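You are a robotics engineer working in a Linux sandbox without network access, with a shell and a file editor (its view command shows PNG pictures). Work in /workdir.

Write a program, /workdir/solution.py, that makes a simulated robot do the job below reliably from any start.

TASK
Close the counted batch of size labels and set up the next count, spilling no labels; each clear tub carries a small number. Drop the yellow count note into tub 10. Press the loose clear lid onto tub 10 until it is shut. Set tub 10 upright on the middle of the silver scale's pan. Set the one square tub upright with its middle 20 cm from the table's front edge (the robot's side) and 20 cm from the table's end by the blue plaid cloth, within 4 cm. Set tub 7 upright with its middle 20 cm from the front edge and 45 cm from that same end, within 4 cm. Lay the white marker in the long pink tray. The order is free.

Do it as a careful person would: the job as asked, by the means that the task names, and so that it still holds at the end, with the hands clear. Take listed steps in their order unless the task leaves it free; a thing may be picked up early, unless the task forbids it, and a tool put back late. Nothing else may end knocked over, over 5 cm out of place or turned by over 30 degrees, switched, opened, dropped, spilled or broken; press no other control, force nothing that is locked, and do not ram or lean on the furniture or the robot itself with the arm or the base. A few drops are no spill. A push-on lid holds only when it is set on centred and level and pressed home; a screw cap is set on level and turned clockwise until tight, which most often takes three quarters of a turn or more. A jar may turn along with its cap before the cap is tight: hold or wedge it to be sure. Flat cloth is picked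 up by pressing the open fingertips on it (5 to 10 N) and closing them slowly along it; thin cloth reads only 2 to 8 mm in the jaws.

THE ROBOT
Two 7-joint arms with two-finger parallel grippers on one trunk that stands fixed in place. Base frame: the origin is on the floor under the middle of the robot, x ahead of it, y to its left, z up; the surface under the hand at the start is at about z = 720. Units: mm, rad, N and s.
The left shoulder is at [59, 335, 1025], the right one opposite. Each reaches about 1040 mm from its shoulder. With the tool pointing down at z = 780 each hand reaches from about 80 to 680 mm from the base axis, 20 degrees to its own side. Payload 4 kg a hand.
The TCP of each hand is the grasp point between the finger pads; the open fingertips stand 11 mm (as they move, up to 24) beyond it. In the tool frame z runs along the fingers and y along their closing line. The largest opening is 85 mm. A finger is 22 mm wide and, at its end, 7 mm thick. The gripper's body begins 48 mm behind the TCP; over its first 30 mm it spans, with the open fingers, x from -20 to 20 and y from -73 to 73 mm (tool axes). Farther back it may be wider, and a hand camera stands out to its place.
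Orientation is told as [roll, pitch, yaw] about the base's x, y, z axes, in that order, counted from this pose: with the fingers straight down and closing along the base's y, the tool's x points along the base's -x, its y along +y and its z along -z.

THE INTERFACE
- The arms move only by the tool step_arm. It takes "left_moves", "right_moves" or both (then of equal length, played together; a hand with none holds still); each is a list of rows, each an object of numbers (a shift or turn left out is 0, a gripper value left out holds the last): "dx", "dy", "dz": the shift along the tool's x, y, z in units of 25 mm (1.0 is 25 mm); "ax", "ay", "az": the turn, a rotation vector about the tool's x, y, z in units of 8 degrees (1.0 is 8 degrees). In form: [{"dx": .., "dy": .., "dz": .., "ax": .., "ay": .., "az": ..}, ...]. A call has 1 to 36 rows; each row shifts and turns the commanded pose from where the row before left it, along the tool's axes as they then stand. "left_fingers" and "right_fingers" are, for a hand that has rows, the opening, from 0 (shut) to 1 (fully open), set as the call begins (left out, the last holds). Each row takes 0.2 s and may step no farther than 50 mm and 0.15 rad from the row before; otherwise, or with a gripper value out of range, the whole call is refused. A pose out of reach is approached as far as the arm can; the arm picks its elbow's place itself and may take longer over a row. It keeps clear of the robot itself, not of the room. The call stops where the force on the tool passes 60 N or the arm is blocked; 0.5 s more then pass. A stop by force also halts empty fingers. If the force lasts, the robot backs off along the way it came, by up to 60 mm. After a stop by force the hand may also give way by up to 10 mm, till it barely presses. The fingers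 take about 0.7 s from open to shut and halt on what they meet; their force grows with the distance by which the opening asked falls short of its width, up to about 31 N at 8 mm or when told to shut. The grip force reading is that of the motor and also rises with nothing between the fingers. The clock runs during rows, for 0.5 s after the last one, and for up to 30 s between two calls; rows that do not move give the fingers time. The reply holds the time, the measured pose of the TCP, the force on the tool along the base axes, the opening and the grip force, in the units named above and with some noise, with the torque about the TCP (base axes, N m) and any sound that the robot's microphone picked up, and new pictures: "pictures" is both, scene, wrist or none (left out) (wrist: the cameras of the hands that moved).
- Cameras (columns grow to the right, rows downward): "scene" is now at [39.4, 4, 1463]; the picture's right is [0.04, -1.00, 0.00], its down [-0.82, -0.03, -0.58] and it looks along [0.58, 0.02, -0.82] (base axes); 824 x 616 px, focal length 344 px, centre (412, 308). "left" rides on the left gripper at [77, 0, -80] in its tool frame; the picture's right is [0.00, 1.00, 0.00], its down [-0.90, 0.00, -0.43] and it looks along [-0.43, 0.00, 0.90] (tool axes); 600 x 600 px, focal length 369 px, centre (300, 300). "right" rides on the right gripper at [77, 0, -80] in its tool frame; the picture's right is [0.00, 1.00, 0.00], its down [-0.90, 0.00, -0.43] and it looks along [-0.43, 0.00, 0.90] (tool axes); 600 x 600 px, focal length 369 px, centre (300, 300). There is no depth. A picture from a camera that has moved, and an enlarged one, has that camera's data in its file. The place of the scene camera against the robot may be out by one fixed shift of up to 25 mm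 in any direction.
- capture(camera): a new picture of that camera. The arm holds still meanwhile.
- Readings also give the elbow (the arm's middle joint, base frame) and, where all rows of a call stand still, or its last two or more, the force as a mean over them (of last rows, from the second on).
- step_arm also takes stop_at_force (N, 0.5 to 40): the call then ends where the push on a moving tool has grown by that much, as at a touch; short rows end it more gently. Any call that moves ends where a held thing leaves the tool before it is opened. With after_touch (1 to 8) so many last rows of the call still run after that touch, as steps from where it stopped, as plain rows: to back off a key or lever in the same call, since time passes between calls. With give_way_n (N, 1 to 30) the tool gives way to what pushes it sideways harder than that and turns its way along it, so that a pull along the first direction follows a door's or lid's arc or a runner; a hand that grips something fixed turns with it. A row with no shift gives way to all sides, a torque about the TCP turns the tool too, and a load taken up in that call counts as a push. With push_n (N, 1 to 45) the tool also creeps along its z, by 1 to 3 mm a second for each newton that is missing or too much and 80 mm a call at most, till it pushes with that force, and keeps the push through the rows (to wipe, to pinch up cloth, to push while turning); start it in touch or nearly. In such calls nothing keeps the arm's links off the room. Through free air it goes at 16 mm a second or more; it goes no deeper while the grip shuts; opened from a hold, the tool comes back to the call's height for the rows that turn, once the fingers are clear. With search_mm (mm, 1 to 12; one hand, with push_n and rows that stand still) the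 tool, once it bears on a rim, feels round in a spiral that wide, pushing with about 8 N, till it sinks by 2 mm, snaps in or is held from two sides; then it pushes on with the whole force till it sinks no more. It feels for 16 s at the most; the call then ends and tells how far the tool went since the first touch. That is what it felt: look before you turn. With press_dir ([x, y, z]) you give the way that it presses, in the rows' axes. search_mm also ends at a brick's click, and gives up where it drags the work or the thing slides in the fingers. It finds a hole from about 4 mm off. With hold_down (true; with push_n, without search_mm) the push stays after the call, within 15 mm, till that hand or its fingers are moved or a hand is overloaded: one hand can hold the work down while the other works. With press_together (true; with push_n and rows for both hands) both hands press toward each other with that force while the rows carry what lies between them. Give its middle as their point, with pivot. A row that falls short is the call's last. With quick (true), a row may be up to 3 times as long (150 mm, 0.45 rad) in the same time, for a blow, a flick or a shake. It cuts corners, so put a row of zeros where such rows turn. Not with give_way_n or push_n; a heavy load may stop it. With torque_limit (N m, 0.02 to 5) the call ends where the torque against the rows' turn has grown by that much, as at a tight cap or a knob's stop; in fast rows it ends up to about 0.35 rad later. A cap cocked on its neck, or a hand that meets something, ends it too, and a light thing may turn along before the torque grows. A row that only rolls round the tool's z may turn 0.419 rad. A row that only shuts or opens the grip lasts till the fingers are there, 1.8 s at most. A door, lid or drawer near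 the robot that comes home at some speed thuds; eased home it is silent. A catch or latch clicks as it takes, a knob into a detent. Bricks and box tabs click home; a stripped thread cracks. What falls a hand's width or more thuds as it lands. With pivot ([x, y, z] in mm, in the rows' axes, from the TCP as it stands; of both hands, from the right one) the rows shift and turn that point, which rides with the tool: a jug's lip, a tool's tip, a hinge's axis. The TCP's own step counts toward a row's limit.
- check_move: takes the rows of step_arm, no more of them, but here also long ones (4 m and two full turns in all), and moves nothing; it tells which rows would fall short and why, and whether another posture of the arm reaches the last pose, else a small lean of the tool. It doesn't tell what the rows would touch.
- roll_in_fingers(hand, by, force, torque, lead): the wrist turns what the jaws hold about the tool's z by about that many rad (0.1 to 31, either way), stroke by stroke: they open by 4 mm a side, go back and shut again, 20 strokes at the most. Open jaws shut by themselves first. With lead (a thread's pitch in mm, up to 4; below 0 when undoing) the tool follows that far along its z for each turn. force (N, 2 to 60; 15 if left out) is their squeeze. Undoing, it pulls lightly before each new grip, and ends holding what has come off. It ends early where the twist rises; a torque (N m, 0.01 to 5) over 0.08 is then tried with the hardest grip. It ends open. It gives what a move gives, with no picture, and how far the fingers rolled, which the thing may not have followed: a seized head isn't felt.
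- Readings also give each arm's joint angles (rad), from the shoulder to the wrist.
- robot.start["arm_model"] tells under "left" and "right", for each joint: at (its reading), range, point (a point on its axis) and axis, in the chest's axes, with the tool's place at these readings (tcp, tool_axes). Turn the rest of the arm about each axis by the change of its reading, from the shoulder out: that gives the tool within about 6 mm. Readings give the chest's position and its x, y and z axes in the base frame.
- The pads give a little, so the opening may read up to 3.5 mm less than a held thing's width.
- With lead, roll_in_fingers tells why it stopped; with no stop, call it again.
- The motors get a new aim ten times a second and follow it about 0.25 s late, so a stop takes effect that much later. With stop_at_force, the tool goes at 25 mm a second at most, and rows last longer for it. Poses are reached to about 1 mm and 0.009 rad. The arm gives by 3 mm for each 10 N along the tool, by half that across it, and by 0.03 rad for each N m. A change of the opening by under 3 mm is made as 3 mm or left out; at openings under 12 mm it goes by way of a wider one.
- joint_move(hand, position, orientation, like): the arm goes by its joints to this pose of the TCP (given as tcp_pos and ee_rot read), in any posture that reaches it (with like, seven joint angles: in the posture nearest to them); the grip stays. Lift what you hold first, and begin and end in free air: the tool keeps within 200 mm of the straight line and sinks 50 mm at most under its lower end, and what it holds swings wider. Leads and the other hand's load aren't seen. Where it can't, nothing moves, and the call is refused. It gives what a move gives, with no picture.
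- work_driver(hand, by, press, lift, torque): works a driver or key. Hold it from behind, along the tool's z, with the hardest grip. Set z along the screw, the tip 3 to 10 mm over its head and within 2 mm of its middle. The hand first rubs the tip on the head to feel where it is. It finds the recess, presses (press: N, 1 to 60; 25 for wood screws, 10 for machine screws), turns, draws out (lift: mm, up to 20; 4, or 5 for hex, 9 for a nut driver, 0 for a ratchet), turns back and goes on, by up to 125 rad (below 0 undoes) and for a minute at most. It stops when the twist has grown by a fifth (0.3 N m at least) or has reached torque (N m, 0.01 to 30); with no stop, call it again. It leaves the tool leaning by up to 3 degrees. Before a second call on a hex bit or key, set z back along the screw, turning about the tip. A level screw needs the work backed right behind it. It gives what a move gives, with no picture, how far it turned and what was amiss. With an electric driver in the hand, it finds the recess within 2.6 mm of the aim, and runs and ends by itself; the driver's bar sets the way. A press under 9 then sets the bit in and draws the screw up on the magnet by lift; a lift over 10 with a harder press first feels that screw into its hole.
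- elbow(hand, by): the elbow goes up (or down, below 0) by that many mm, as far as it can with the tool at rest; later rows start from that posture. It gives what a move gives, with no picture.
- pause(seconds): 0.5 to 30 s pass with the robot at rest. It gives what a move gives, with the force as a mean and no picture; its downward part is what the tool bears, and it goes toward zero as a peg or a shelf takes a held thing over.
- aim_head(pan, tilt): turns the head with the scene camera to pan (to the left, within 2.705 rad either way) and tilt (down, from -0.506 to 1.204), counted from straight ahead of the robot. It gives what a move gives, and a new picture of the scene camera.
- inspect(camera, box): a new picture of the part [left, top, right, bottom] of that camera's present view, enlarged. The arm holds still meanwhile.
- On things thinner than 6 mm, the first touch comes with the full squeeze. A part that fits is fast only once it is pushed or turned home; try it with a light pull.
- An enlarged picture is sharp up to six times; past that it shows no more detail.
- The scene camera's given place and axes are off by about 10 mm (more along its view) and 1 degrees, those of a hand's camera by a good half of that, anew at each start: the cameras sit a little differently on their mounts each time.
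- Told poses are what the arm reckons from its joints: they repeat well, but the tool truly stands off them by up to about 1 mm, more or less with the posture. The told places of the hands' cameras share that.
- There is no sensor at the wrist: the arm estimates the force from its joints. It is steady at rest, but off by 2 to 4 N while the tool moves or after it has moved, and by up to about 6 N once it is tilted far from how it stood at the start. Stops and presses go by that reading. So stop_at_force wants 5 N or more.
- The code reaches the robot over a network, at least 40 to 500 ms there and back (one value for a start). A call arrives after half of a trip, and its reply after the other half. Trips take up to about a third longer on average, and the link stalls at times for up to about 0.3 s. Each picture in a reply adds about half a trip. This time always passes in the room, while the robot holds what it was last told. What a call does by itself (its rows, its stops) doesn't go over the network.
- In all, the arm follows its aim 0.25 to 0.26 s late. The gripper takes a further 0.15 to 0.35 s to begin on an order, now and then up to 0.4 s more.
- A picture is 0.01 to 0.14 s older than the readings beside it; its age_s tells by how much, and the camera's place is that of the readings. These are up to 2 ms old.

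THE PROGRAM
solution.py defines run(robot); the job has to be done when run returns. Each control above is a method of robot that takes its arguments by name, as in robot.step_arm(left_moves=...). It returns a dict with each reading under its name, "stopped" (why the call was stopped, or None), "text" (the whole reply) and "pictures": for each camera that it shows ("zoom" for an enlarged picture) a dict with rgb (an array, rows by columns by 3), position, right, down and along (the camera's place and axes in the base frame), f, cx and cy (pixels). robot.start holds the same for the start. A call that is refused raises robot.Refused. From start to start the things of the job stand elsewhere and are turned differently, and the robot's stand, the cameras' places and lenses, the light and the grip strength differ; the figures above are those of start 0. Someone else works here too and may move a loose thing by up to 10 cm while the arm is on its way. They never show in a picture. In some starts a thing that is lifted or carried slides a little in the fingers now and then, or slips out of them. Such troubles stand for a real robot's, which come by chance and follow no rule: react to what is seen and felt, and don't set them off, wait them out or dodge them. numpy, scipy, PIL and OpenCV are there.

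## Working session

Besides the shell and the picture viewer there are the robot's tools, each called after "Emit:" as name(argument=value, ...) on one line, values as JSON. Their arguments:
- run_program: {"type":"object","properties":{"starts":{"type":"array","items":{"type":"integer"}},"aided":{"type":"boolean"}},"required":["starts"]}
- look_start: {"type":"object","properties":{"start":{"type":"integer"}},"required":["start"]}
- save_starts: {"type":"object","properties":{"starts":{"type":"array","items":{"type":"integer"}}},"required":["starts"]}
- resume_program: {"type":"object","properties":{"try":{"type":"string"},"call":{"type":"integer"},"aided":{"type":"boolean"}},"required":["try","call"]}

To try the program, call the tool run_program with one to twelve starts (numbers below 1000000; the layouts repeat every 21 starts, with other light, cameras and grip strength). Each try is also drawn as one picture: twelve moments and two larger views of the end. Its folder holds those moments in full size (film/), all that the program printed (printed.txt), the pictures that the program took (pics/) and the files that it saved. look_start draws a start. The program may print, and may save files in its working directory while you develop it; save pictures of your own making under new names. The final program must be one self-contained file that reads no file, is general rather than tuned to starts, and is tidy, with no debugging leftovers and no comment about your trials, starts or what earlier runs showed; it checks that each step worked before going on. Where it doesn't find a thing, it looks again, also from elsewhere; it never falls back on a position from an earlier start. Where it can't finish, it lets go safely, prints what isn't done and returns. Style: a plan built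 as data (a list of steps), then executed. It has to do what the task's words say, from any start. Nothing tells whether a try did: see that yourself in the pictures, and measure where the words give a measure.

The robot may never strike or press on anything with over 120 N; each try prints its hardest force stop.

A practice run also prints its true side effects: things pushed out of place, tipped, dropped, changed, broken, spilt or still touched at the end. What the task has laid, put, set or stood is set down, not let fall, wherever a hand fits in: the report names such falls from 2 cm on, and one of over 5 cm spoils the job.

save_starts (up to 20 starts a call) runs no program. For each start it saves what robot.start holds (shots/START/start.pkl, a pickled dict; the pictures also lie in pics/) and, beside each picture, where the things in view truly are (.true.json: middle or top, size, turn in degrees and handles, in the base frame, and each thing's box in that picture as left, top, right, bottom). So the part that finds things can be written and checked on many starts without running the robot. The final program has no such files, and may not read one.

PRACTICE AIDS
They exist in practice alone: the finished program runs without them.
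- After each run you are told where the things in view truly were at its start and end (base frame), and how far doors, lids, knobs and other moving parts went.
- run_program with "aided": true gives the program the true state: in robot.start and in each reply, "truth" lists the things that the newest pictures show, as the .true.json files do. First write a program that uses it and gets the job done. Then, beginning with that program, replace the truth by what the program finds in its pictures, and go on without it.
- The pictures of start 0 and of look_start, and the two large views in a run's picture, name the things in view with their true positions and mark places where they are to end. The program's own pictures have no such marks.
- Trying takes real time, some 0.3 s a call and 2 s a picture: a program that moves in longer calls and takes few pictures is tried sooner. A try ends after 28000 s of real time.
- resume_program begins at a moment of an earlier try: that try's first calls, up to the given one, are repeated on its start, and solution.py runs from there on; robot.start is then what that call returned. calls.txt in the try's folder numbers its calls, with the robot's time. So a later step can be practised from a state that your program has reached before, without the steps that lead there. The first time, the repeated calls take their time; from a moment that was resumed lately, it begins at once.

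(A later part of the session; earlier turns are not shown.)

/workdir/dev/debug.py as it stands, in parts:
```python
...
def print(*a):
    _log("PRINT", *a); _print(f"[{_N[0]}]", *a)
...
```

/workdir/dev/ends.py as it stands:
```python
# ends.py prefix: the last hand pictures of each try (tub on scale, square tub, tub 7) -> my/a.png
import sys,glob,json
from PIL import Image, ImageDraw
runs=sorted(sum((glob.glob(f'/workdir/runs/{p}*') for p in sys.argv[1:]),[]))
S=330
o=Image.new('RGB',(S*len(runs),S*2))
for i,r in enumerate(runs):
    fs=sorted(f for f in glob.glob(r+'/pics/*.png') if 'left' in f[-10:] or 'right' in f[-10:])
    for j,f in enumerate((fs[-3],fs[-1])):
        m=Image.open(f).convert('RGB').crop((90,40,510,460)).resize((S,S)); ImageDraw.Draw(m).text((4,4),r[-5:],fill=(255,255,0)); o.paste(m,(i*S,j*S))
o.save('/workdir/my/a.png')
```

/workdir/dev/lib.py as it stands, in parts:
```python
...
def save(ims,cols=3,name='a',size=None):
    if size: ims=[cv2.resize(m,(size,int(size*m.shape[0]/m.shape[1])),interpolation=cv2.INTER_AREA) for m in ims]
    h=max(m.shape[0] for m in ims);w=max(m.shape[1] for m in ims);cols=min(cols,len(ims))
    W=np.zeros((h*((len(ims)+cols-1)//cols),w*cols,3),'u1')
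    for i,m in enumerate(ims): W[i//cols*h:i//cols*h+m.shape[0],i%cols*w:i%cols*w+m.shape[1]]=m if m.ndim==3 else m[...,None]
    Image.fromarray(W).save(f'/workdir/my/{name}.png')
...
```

```bash
cd /workdir && cmp solution.py dev/final_v3.py && echo same && python3 dev/ends.py 095 && ls
```

```text
same
dev
my
pics
runs
shots
solution.py
start0
summ.py
```

View /workdir/my/a.png

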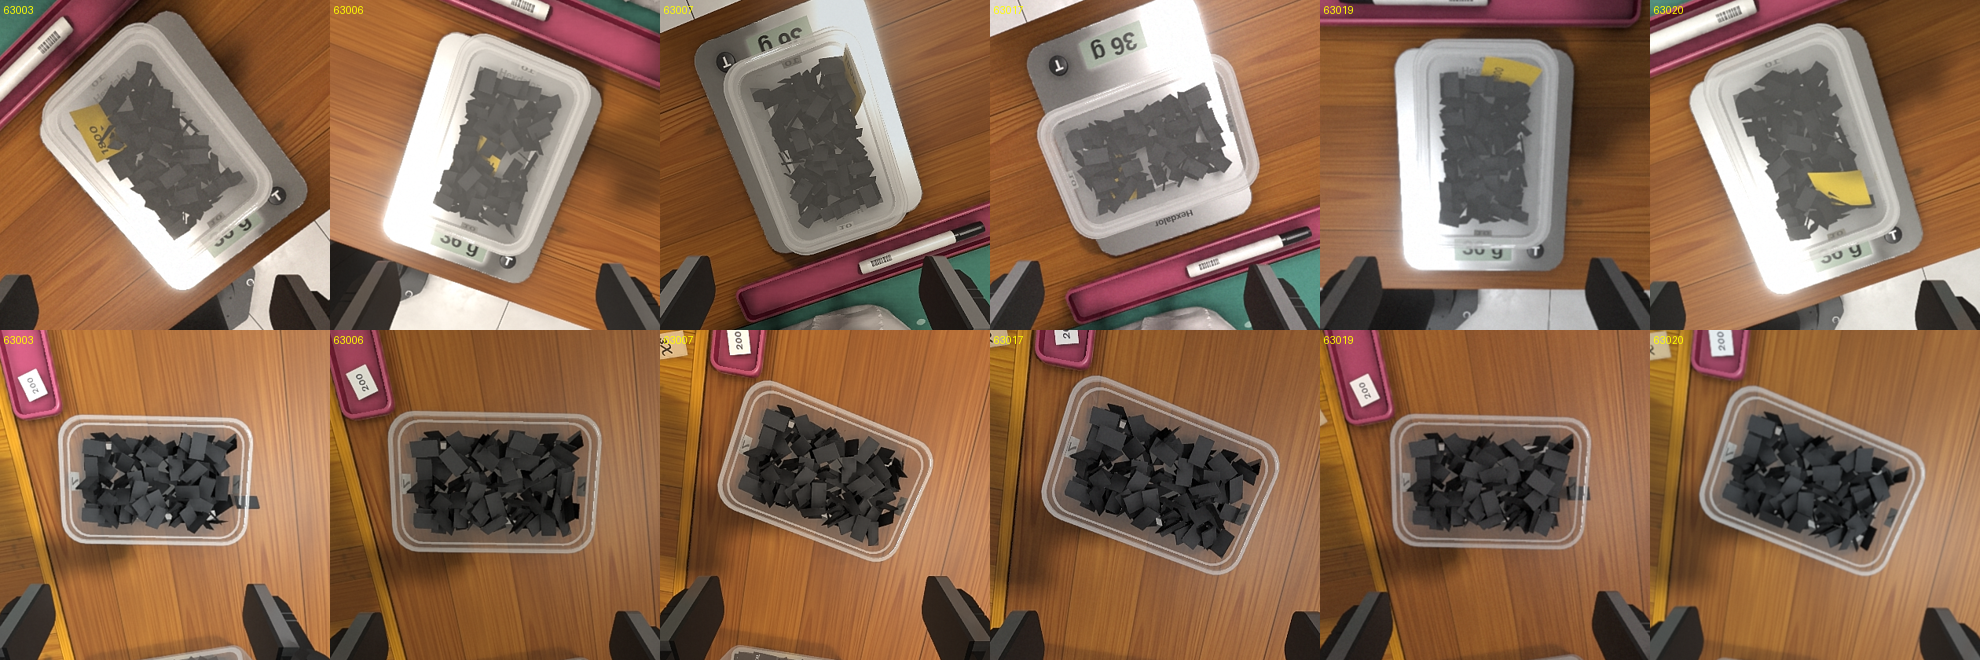

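```bash
cd /workdir && cat dev/ends.py; ls runs | tail -8; ls runs/095*63003*/ | head; ls runs/095*63003*/pics | tail -30
```

```text
# ends.py prefix: the last hand pictures of each try (tub on scale, square tub, tub 7) -> my/a.png
import sys,glob,json
from PIL import Image, ImageDraw
runs=sorted(sum((glob.glob(f'/workdir/runs/{p}*') for p in sys.argv[1:]),[]))
S=330
o=Image.new('RGB',(S*len(runs),S*2))
for i,r in enumerate(runs):
    fs=sorted(f for f in glob.glob(r+'/pics/*.png') if 'left' in f[-10:] or 'right' in f[-10:])
    for j,f in enumerate((fs[-3],fs[-1])):
        m=Image.open(f).convert('RGB').crop((90,40,510,460)).resize((S,S)); ImageDraw.Draw(m).text((4,4),r[-5:],fill=(255,255,0)); o.paste(m,(i*S,j*S))
o.save('/workdir/my/a.png')
093_start42019
094_start42019
095_start63003
095_start63006
095_start63007
095_start63017
095_start63019
095_start63020
calls.txt
film
film.png
pics
printed.txt
solution.py
310_right.json
310_right.png
314_left.json
314_left.png
317_left.json
317_left.png
333_left.json
333_left.png
336_left.json
336_left.png
338_left.json
338_left.png
339_zoom.json
339_zoom.png
343_left.json
343_left.png
360_left.json
360_left.png
363_right.json
363_right.png
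366_right.json
366_right.png
370_right.json
370_right.png
372_right.json
372_right.png
375_left.json
375_left.png
378_left.json
378_left.png
```

```bash
cd /workdir && python3 - <<'E'
import glob
from PIL import Image
o=Image.new('RGB',(1500,1000))
for i,r in enumerate(['runs/095_start63003','runs/095_start63019']):
    fs=sorted(f for f in glob.glob(r+'/pics/*.png') if 'left' in f[-10:] or 'right' in f[-10:])
    print(fs[-8:])
    m=Image.open(fs[-1]).convert('RGB')
    o.paste(m.crop((140,110,460,350)).resize((750,500),Image.LANCZOS).crop((0,0,750,500)),(0,i*500))
    o.paste(m.crop((340,200,460,300)).resize((600,500),Image.LANCZOS),(800,i*500))
o.save('my/a.png')
E
cat runs/095_start63003/printed.txt; cat runs/095_start63019/printed.txt
```

```text
['runs/095_start63003/pics/343_left.png', 'runs/095_start63003/pics/360_left.png', 'runs/095_start63003/pics/363_right.png', 'runs/095_start63003/pics/366_right.png', 'runs/095_start63003/pics/370_right.png', 'runs/095_start63003/pics/372_right.png', 'runs/095_start63003/pics/375_left.png', 'runs/095_start63003/pics/378_left.png']
['runs/095_start63019/pics/357_left.png', 'runs/095_start63019/pics/374_left.png', 'runs/095_start63019/pics/377_right.png', 'runs/095_start63019/pics/379_right.png', 'runs/095_start63019/pics/383_right.png', 'runs/095_start63019/pics/385_right.png', 'runs/095_start63019/pics/389_left.png', 'runs/095_start63019/pics/392_left.png']
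press the lid onto tub 10: what the right hand held has left its fingers
All steps are done.
set the square tub in its place: what the left hand held has left its fingers
All steps are done.
```

View /workdir/my/a.png

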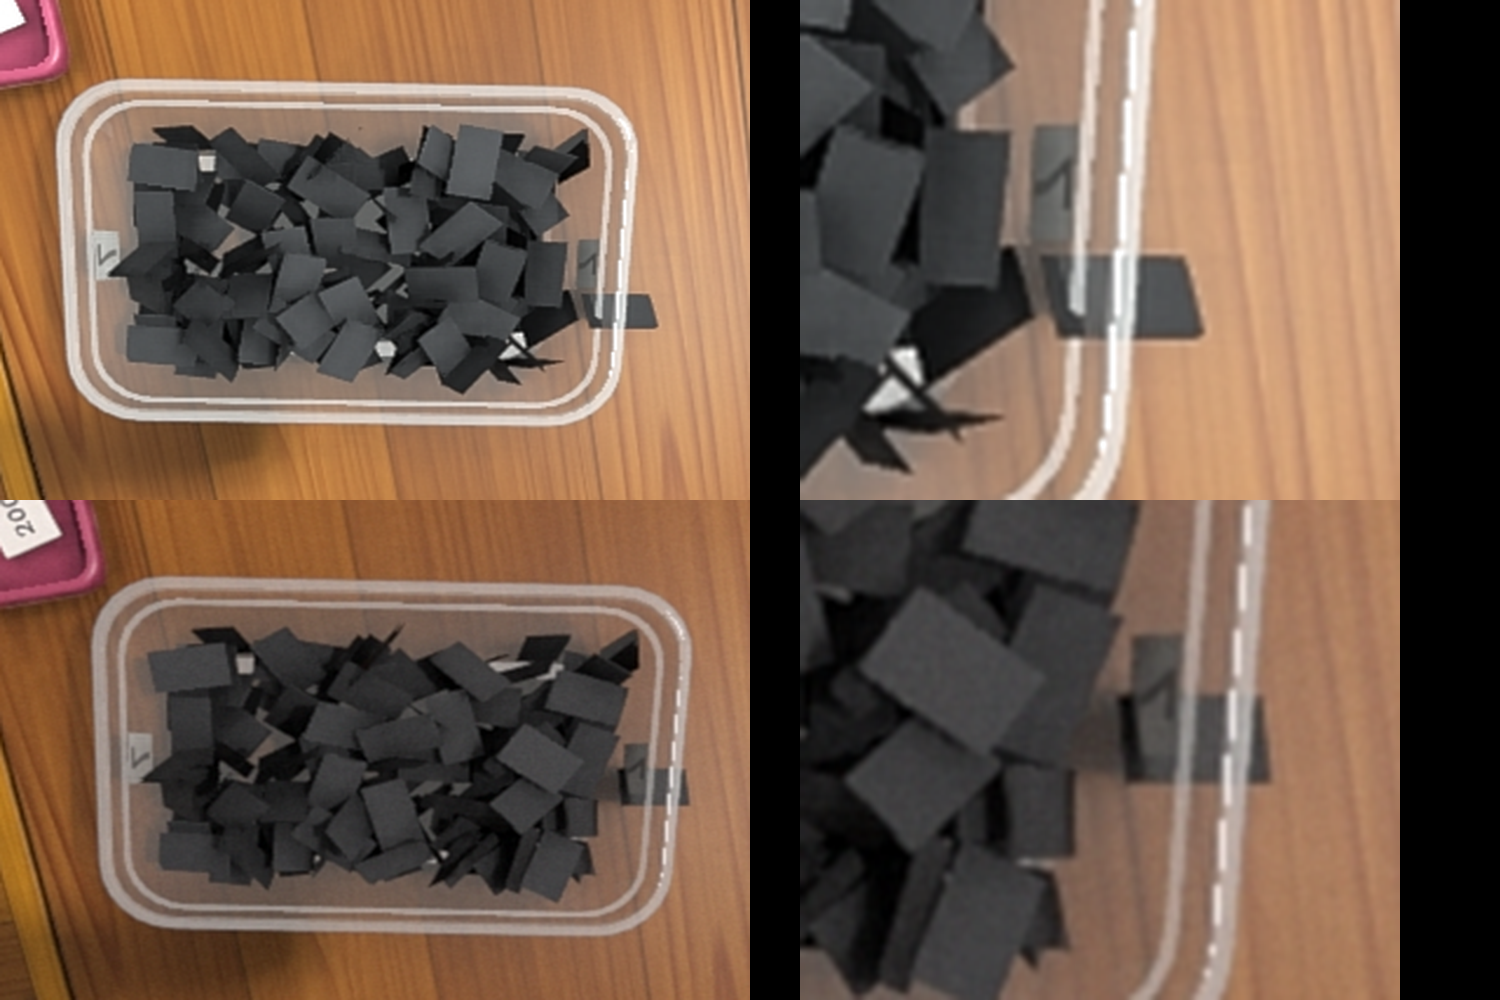

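```bash
cd /workdir && cat dev/show.py; echo; sed -n '335,380p' runs/095_start63003/calls.txt | cut -c1-220; ls runs/095_start63003/pics/*.png | xargs -n1 basename | tr '\n' ' '; ls runs/095_start63003/film
```

```text
# show.py run:call ... -> my/a.png with the best fit of each thing
exec(open('/workdir/dev/lib.py').read())
SH={s.name:s for s in THINGS+(SHUT_TUB,)}
ims=[]; size=500; cols=3
for a in sys.argv[1:]:
    if a.startswith('s='): size=int(a[2:]); continue
    if a.startswith('c='): cols=int(a[2:]); continue
    run,ns=a.split(':'); R=recs(run)
    for n in ns.split(','):
        r=next(r for r in R if r['n']==int(n)); v=mk(r); im=v.rgb.astype('u1').copy()
        for name in {f[0] for f in r['fits']}&set(SH):
            f=max((f for f in r['fits'] if f[0]==name),key=lambda f:f[3][0]); im=draw(v,SH[name],Pose(f[1],f[2]),im)
        cv2.putText(im,n,(5,590),0,1,(255,255,0),2); ims.append(im)
save(ims,cols,'a',size)

335 725.0 s joint_move
000_left.png 000_right.png 000_scene.png 005_left.png 009_left.png 013_left.png 017_left.png 020_left.png 023_left.png 027_right.png 031_right.png 035_right.png 039_right.png 042_right.png 045_right.png 048_right.png 051_right.png 060_left.png 083_right.png 085_right.png 090_left.png 092_left.png 093_zoom.png 097_left.png 103_left.png 114_left.png 129_left.png 136_left.png 139_left.png 141_left.png 143_left.png 146_left.png 148_left.png 153_left.png 157_left.png 160_left.png 166_right.png 181_right.png 186_left.png 190_left.png 202_left.png 214_left.png 216_left.png 218_left.png 220_left.png 223_left.png 228_left.png 231_left.png 243_left.png 245_left.png 247_left.png 249_left.png 252_left.png 259_right.png 263_left.png 268_right.png 285_right.png 287_right.png 289_right.png 291_right.png 293_right.png 296_right.png 298_right.png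 300_right.png 302_right.png 304_right.png 308_right.png 310_right.png 314_left.png 317_left.png 333_left.png 336_left.png 338_left.png 339_zoom.png 343_left.png 360_left.png 363_right.png 366_right.png 370_right.png 372_right.png 375_left.png 378_left.png 00_0s.png
01_25s.png
02_52s.png
03_106s.png
04_140s.png
05_179s.png
06_244s.png
07_312s.png
08_386s.png
09_477s.png
10_593s.png
11_725s.png
```

```bash
cd /workdir && wc -l dev/p*.py && cat dev/p4*.py | head -420
```

```text
  202 dev/p1_motion.py
  429 dev/p2_vision.py
  197 dev/p3_hand.py
  262 dev/p4_world.py
  525 dev/p5_job.py
    9 dev/pm.py
 1624 total


# ---------------------------------------------------------------- keeping track of the things

THINGS = (NOTE, LID, TUB_10, TUB_7, SQUARE_TUB, SCALE, TRAY, MARKER)
# Looks at the table for each hand: ahead, to its own side, the camera's distance, the hand's yaw.
SURVEY = ((430, 330, 400, 100), (520, 170, 270, 40), (480, 40, 380, 100),
          (620, -50, 270, 140), (740, 90, 360, 180), (720, 340, 380, 170))
CLOSE = 230.0
STRAYS = 320.0              # a tub once seen close is not sought farther than this from there


def standing(shape, pose):
    """The thing's pose if it stands on the table at this place."""
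    return level(at_height(pose.p, TABLE_Z + shape.height), pose.yaw)


def match(shape, views, guess, in_sight, loose=False):
    """The outline fitted near the guess, and how well the pictures bear it out.

    in_sight is the part of it that ought to be seen; a loose one may also lean or lie higher."""
    pose = fit(shape, views, guess)
    share, seen = support(shape, views, pose)
    if loose and shape.band and share < 0.8:
        free = fit(shape, views, pose, LOOSE, (5.0, 4.0, 3.0, 2.0, 1.6, 1.6))
        free_share, free_seen = support(shape, views, free)
        rise = abs(free.p[2] - guess.p[2])
        if free_share > max(share + 0.15, 0.85) and rise < 25:
            flat = level(at_height(free.p, guess.p[2]), free.yaw)
            pose, share, seen = flat if free.tilt < 5 and rise < 7 else free, free_share, free_seen
    pose = vetted(shape, views, pose)
    return pose, 0.0 if pose is None else share * min(1.0, seen / in_sight)


def match_around(shape, views, known, in_sight):
    """The best match for a level thing that may have slid or turned a little."""
    guesses = search(shape, views, known.p, 70, (known.yaw - 44, known.yaw + 44), count=2)
    return max((match(shape, views, guess, in_sight) for guess in (known, *guesses)),
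               key=lambda found: found[1])


class World:
    """Both hands, and where the things were last seen."""

    def __init__(self, robot):
        self.link = Link(robot)
        self.hands = [Hand(self.link, "left"), Hand(self.link, "right")]
        self.where = {}
        self.known_at = {}          # where each thing was last seen close, or set down
        self.carried = None         # the thing in the working hand, and the tool in its frame
        self.grips_tried = []
        self.note_dropped = False
        self.lid_is_on = False      # set on tub 10, as far as has been seen and felt
        self.corner = None          # the table's corner by the cloth, and its pose
        self.table = None
        self.side = 1
        self.working = None
        self.last_view = None
        self.acts = 0
        self.troubles = (Trouble, robot.Refused)

    def use(self, hand):
        """Makes room for this hand."""
        if self.working not in (None, hand):
            self.working.travel(self.working.rest)
        self.working = hand
        return hand

    def park(self):
        self.use(None)

    def is_parked(self):
        return self.working is None

    def hand_for(self, point):
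        """The hand at work if the point is not far over on the other side, else the nearer one."""
        if self.working is not None and point[1] * self.working.sign > -80:
            return self.working
        return self.hands[int(point[1] < 0)]

    def survey(self):
        """Views of the whole work place; the first ones also calibrate the hand cameras."""
        shots = []
        for hand, (ahead, aside, distance, yaw) in product(self.hands, SURVEY):
            point = np.array([ahead, aside * hand.sign, TABLE_Z])
            self.use(hand).travel(hand.vantage(point, distance, yaw * hand.sign))
            shots.append((hand, *hand.capture()))
        if self.hands[0].mount is None:
            self.hands[0].mount, self.hands[1].mount = find_mounts(
                [View(shot[1]) for shot in shots], [self.hands.index(shot[0]) for shot in shots])
        return [View(picture, hand.mount, tool, opening) for hand, picture, tool, opening in shots]

    def take_stock(self):
        for hand in self.hands:
            hand.rise()
            hand.swing(hand.rest)
        views = self.survey()
        self.side = cloth_side(views)
        self.corner = TableCorner("the table", 280, -450 * self.side, 0, 0, wooden)
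        front_quarter = np.array([330, 480 * self.side, TABLE_Z])
        guesses = search(self.corner, views, front_quarter, 200, (-20, 20))
        self.table, share = match(self.corner, views, guesses[0], 0.6) if guesses else (None, 0.0)
        if share < 0.4:
            raise Trouble("the table's corner is not to be seen")
        for shape in THINGS:
            for lead in self.candidates(shape, views, [TABLE_Z + shape.height])[:1]:
                self.where[shape] = lead

    def has_stock(self):
        return bool(self.where)

    def candidates(self, shape, views, heights=None):
        """The places on the table where the thing may be, the clearer and nearer ones first."""
        middles = [at_height(WORK_MIDDLE, z) for z in heights or self.heights(shape)]
        guesses = [guess for middle in middles
                   for guess in search(shape, views, middle, WORK_REACH, count=8)]
        matches = [match(shape, views, guess, in_sight=1.0) for guess in guesses
                   if min(self.from_edges(guess.p)) > -20 and self.is_borne(shape, guess)]
        matches = [(pose, share) for pose, share in matches if share > 0.35]
        matches.sort(key=lambda found: max(norm(found[0].p[:2]), 850) / 1500 - found[1])
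        return [pose for pose, _ in matches[:5]]

    def leads(self, shape):
        if shape in self.where:
            yield self.where[shape]
        for lead in self.candidates(shape, self.survey()):
            known = shape.band and shape in self.known_at
            if not known or norm(lead.p - self.where[shape].p) < STRAYS:
                yield lead

    def look_at(self, shape, pose, hand=None, aslant=False):
        """A close view, from above or aslant; the tray is to lie across the picture."""
        hand = self.use(hand or self.hand_for(pose.p))
        yaw = hand.pose.facing + 120 * aslant
        if shape is TRAY:
            yaw += wrap(pose.yaw + 90 - yaw, 180)
        distance = max(CLOSE, 0.8 * shape.length) + 40 * aslant
        hand.travel(hand.vantage(pose.p, distance, yaw, turn(X, -20 * aslant * hand.sign) @ -Z))
        self.last_view = hand.look()
        return self.last_view

    def heights(self, shape):
        """The heights at which the outline may be: on the table, or where the thing may stand."""
        others = {LID: [LID_ON_TUB], SHUT_TUB: [SCALE.height + SHUT_TUB.height],
                  MARKER: [MARKER_IN_TRAY]}
        return [TABLE_Z + height for height in [shape.height] + others.get(shape, [])]

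    def is_borne(self, shape, pose):
        """Whether the height goes with the place: the shut tub stands high only on the scale."""
        if shape is not SHUT_TUB or SCALE not in self.where:
            return True
        over_scale = SCALE.distance(self.where[SCALE], at_height(pose.p, TABLE_Z)) < 0
        return over_scale == (pose.p[2] > TABLE_Z + shape.height + 8)

    def examine(self, shape, lead, hand, aslant):
        """The thing's pose from a close look near the lead, or None."""
        for _ in range(3):
            views = [self.look_at(shape, lead, hand, aslant)]
            pose, share = match(shape, views, lead, shape.in_sight)
            if share < 0.88:
                guesses = [guess for z in self.heights(shape)
                           for guess in search(shape, views, at_height(lead.p, z), 125, count=2)]
                others = [match(shape, views, guess, shape.in_sight, loose=True)
                          for guess in guesses if self.is_borne(shape, guess)]
                pose, share = max([(pose, share), *others], key=lambda found: found[1])
            if share < 0.5 or norm(pose.p - lead.p) < 30:
                return pose if share > shape.sure else None
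            lead = pose
        return None

    def locate(self, shape, hand=None):
        """Where the thing is now; if need be it is sought from other sides and all over."""
        unread = []
        for lead in self.leads(shape):
            pose = self.examine(shape, lead, hand, False) or self.examine(shape, lead, hand, True)
            number = pose and self.number_on(shape, pose)
            if number == shape.number:
                return self.note_place(shape, pose)
            if pose and not number:
                unread.append(pose)
        if not unread:
            raise Blocked(f"{shape.name} is not to be seen")
        print(f"No number can be read on what looks like {shape.name}.")
        return self.note_place(shape, unread[0])

    def note_place(self, shape, pose):
        if shape is SCALE and shape in self.known_at and pose.gap(self.where[shape])[1] > 90:
            pose = pose @ HALF_TURN     # its display may be covered by now
        self.where[shape] = pose
        self.known_at[shape] = pose.p
        return pose

    def number_on(self, shape, pose):
        """The number on a tub's stickers, unless it was read in this place; None if illegible."""
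        unmoved = shape in self.known_at and norm(self.known_at[shape] - pose.p) < 40
        if unmoved or not shape.number:
            return shape.number
        hand, numbers = self.working, []
        frames = [sticker(shape, end) for end in (pose, pose @ HALF_TURN)]
        frames.sort(key=lambda frame: norm(frame.p - hand.shoulder))
        for aside, frame in product((0, 35, -35), frames):
            ray = (heading(bearing(frame.R[:, 2]) + aside) - 1.1 * Z) / math.hypot(1, 1.1)
            try:
                vantage = hand.vantage(frame.p, 290, ray=ray, slants=(0, 12))
            except Trouble:
                continue
            hand.travel(vantage)
            hand.look()
            numbers += filter(None, [read_number(hand.magnify(frame.p), frame)])
            if shape.number in numbers or len(numbers) > 1:
                break
        return numbers[-1] if numbers else None

    def is_still_there(self, shape, hand):
        """A last look from where the hand is; what is still in its place is noted more exactly."""
        known = self.where[shape]
        pose, share = match(shape, [hand.look()], known, in_sight=0.45, loose=True)
        if (share < shape.sure - 0.1 or norm((pose.p - known.p)[:2]) > 4
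                or abs(wrap(pose.yaw - known.yaw)) > 4):
            return False
        self.where[shape] = pose
        return True

    def confirm(self, shape, hand):
        if not self.is_still_there(shape, hand):
            raise Trouble(f"{shape.name} is no longer where it was")
        return self.where[shape]

    def let_go(self):
        """After a trouble: puts back what is still held, notes where it was left, gets clear."""
        hand, carried, self.carried = self.working, self.carried, None
        if hand is None:
            return
        hand.put_back()
        if carried is not None:
            shape, hold = carried
            self.where[shape] = standing(shape, hand.pose @ hold.inverse())
        if hand.opening < 20:
            hand.grip(hand.opening + 12)
        hand.rise()

    def room(self, points, apart_from=()):
        """How far these points stay from the known things."""
        return min((float(shape.distance(pose, points).min()) for shape, pose in self.where.items()
                    if shape not in (NOTE, *apart_from)), default=math.inf)

    def under(self, shape, pose):
        """The other things that this one touches in that pose."""
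        underside = pose.apply(shape.underside())
        return [other for other, place in self.where.items()
                if other is not shape and other.distance(place, underside).min() < 2]

    def hand_room(self, route, opening, apart_from=()):
        swept = [pose.apply(hand_points(opening)) for pose in spaced(route, 25, 10)]
        return self.room(np.array(swept), apart_from)

    def on_table(self, from_front, from_end, height=0.0):
        return self.table.apply([from_front, -from_end * self.side, height])

    def from_edges(self, point):
        """How far a point lies from the table's front edge, and from its end by the cloth."""
        return self.table.inverse().apply(point)[:2] * (1, -self.side)
```

```bash
cd /workdir && python3 - <<'E'
import glob
from PIL import Image, ImageDraw
o=Image.new('RGB',(1800,1200))
r='runs/095_start63003/pics/'
for i,n in enumerate(['317_left','333_left','336_left','338_left','343_left','360_left']):
    m=Image.open(r+n+'.png').convert('RGB'); ImageDraw.Draw(m).text((4,4),n,fill=(255,255,0))
    o.paste(m,((i%3)*600,(i//3)*600))
o.save('my/a.png')
E
cat runs/095_start63003/calls.txt | tail -60 | cut -c1-200
```

```text
276 601.1 s capture
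277 602.7 s step_arm
278 604.9 s step_arm
279 606.4 s step_arm
280 608.0 s step_arm
281 609.1 s step_arm
282 610.7 s step_arm
283 614.3 s step_arm
284 616.7 s step_arm
285 618.2 s step_arm
286 619.2 s step_arm
287 620.9 s step_arm
288 622.3 s step_arm
289 624.6 s joint_move
290 626.4 s step_arm
291 626.7 s capture
292 632.0 s joint_move
293 633.0 s step_arm
294 633.3 s capture
295 639.1 s joint_move
296 639.5 s capture
297 640.0 s inspect
298 644.0 s joint_move
299 645.6 s step_arm
300 646.7 s step_arm
301 647.1 s capture
302 649.6 s step_arm
303 652.5 s step_arm
304 654.0 s step_arm
305 655.6 s step_arm
306 656.6 s step_arm
307 658.5 s step_arm
308 663.0 s step_arm
309 666.6 s step_arm
310 668.1 s step_arm
311 669.1 s step_arm
312 670.7 s step_arm
313 672.5 s step_arm
314 675.3 s joint_move
315 677.1 s step_arm
316 678.2 s step_arm
317 678.5 s capture
318 681.8 s joint_move
319 690.5 s joint_move
320 690.8 s capture
321 693.3 s step_arm
322 693.6 s capture
323 696.1 s step_arm
324 699.9 s joint_move
325 701.0 s step_arm
326 701.4 s capture
327 703.0 s step_arm
328 703.4 s capture
329 715.2 s joint_move
330 717.3 s joint_move
331 717.6 s capture
332 720.5 s joint_move
333 721.5 s step_arm
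334 721.8 s capture
335 725.0 s joint_move
```

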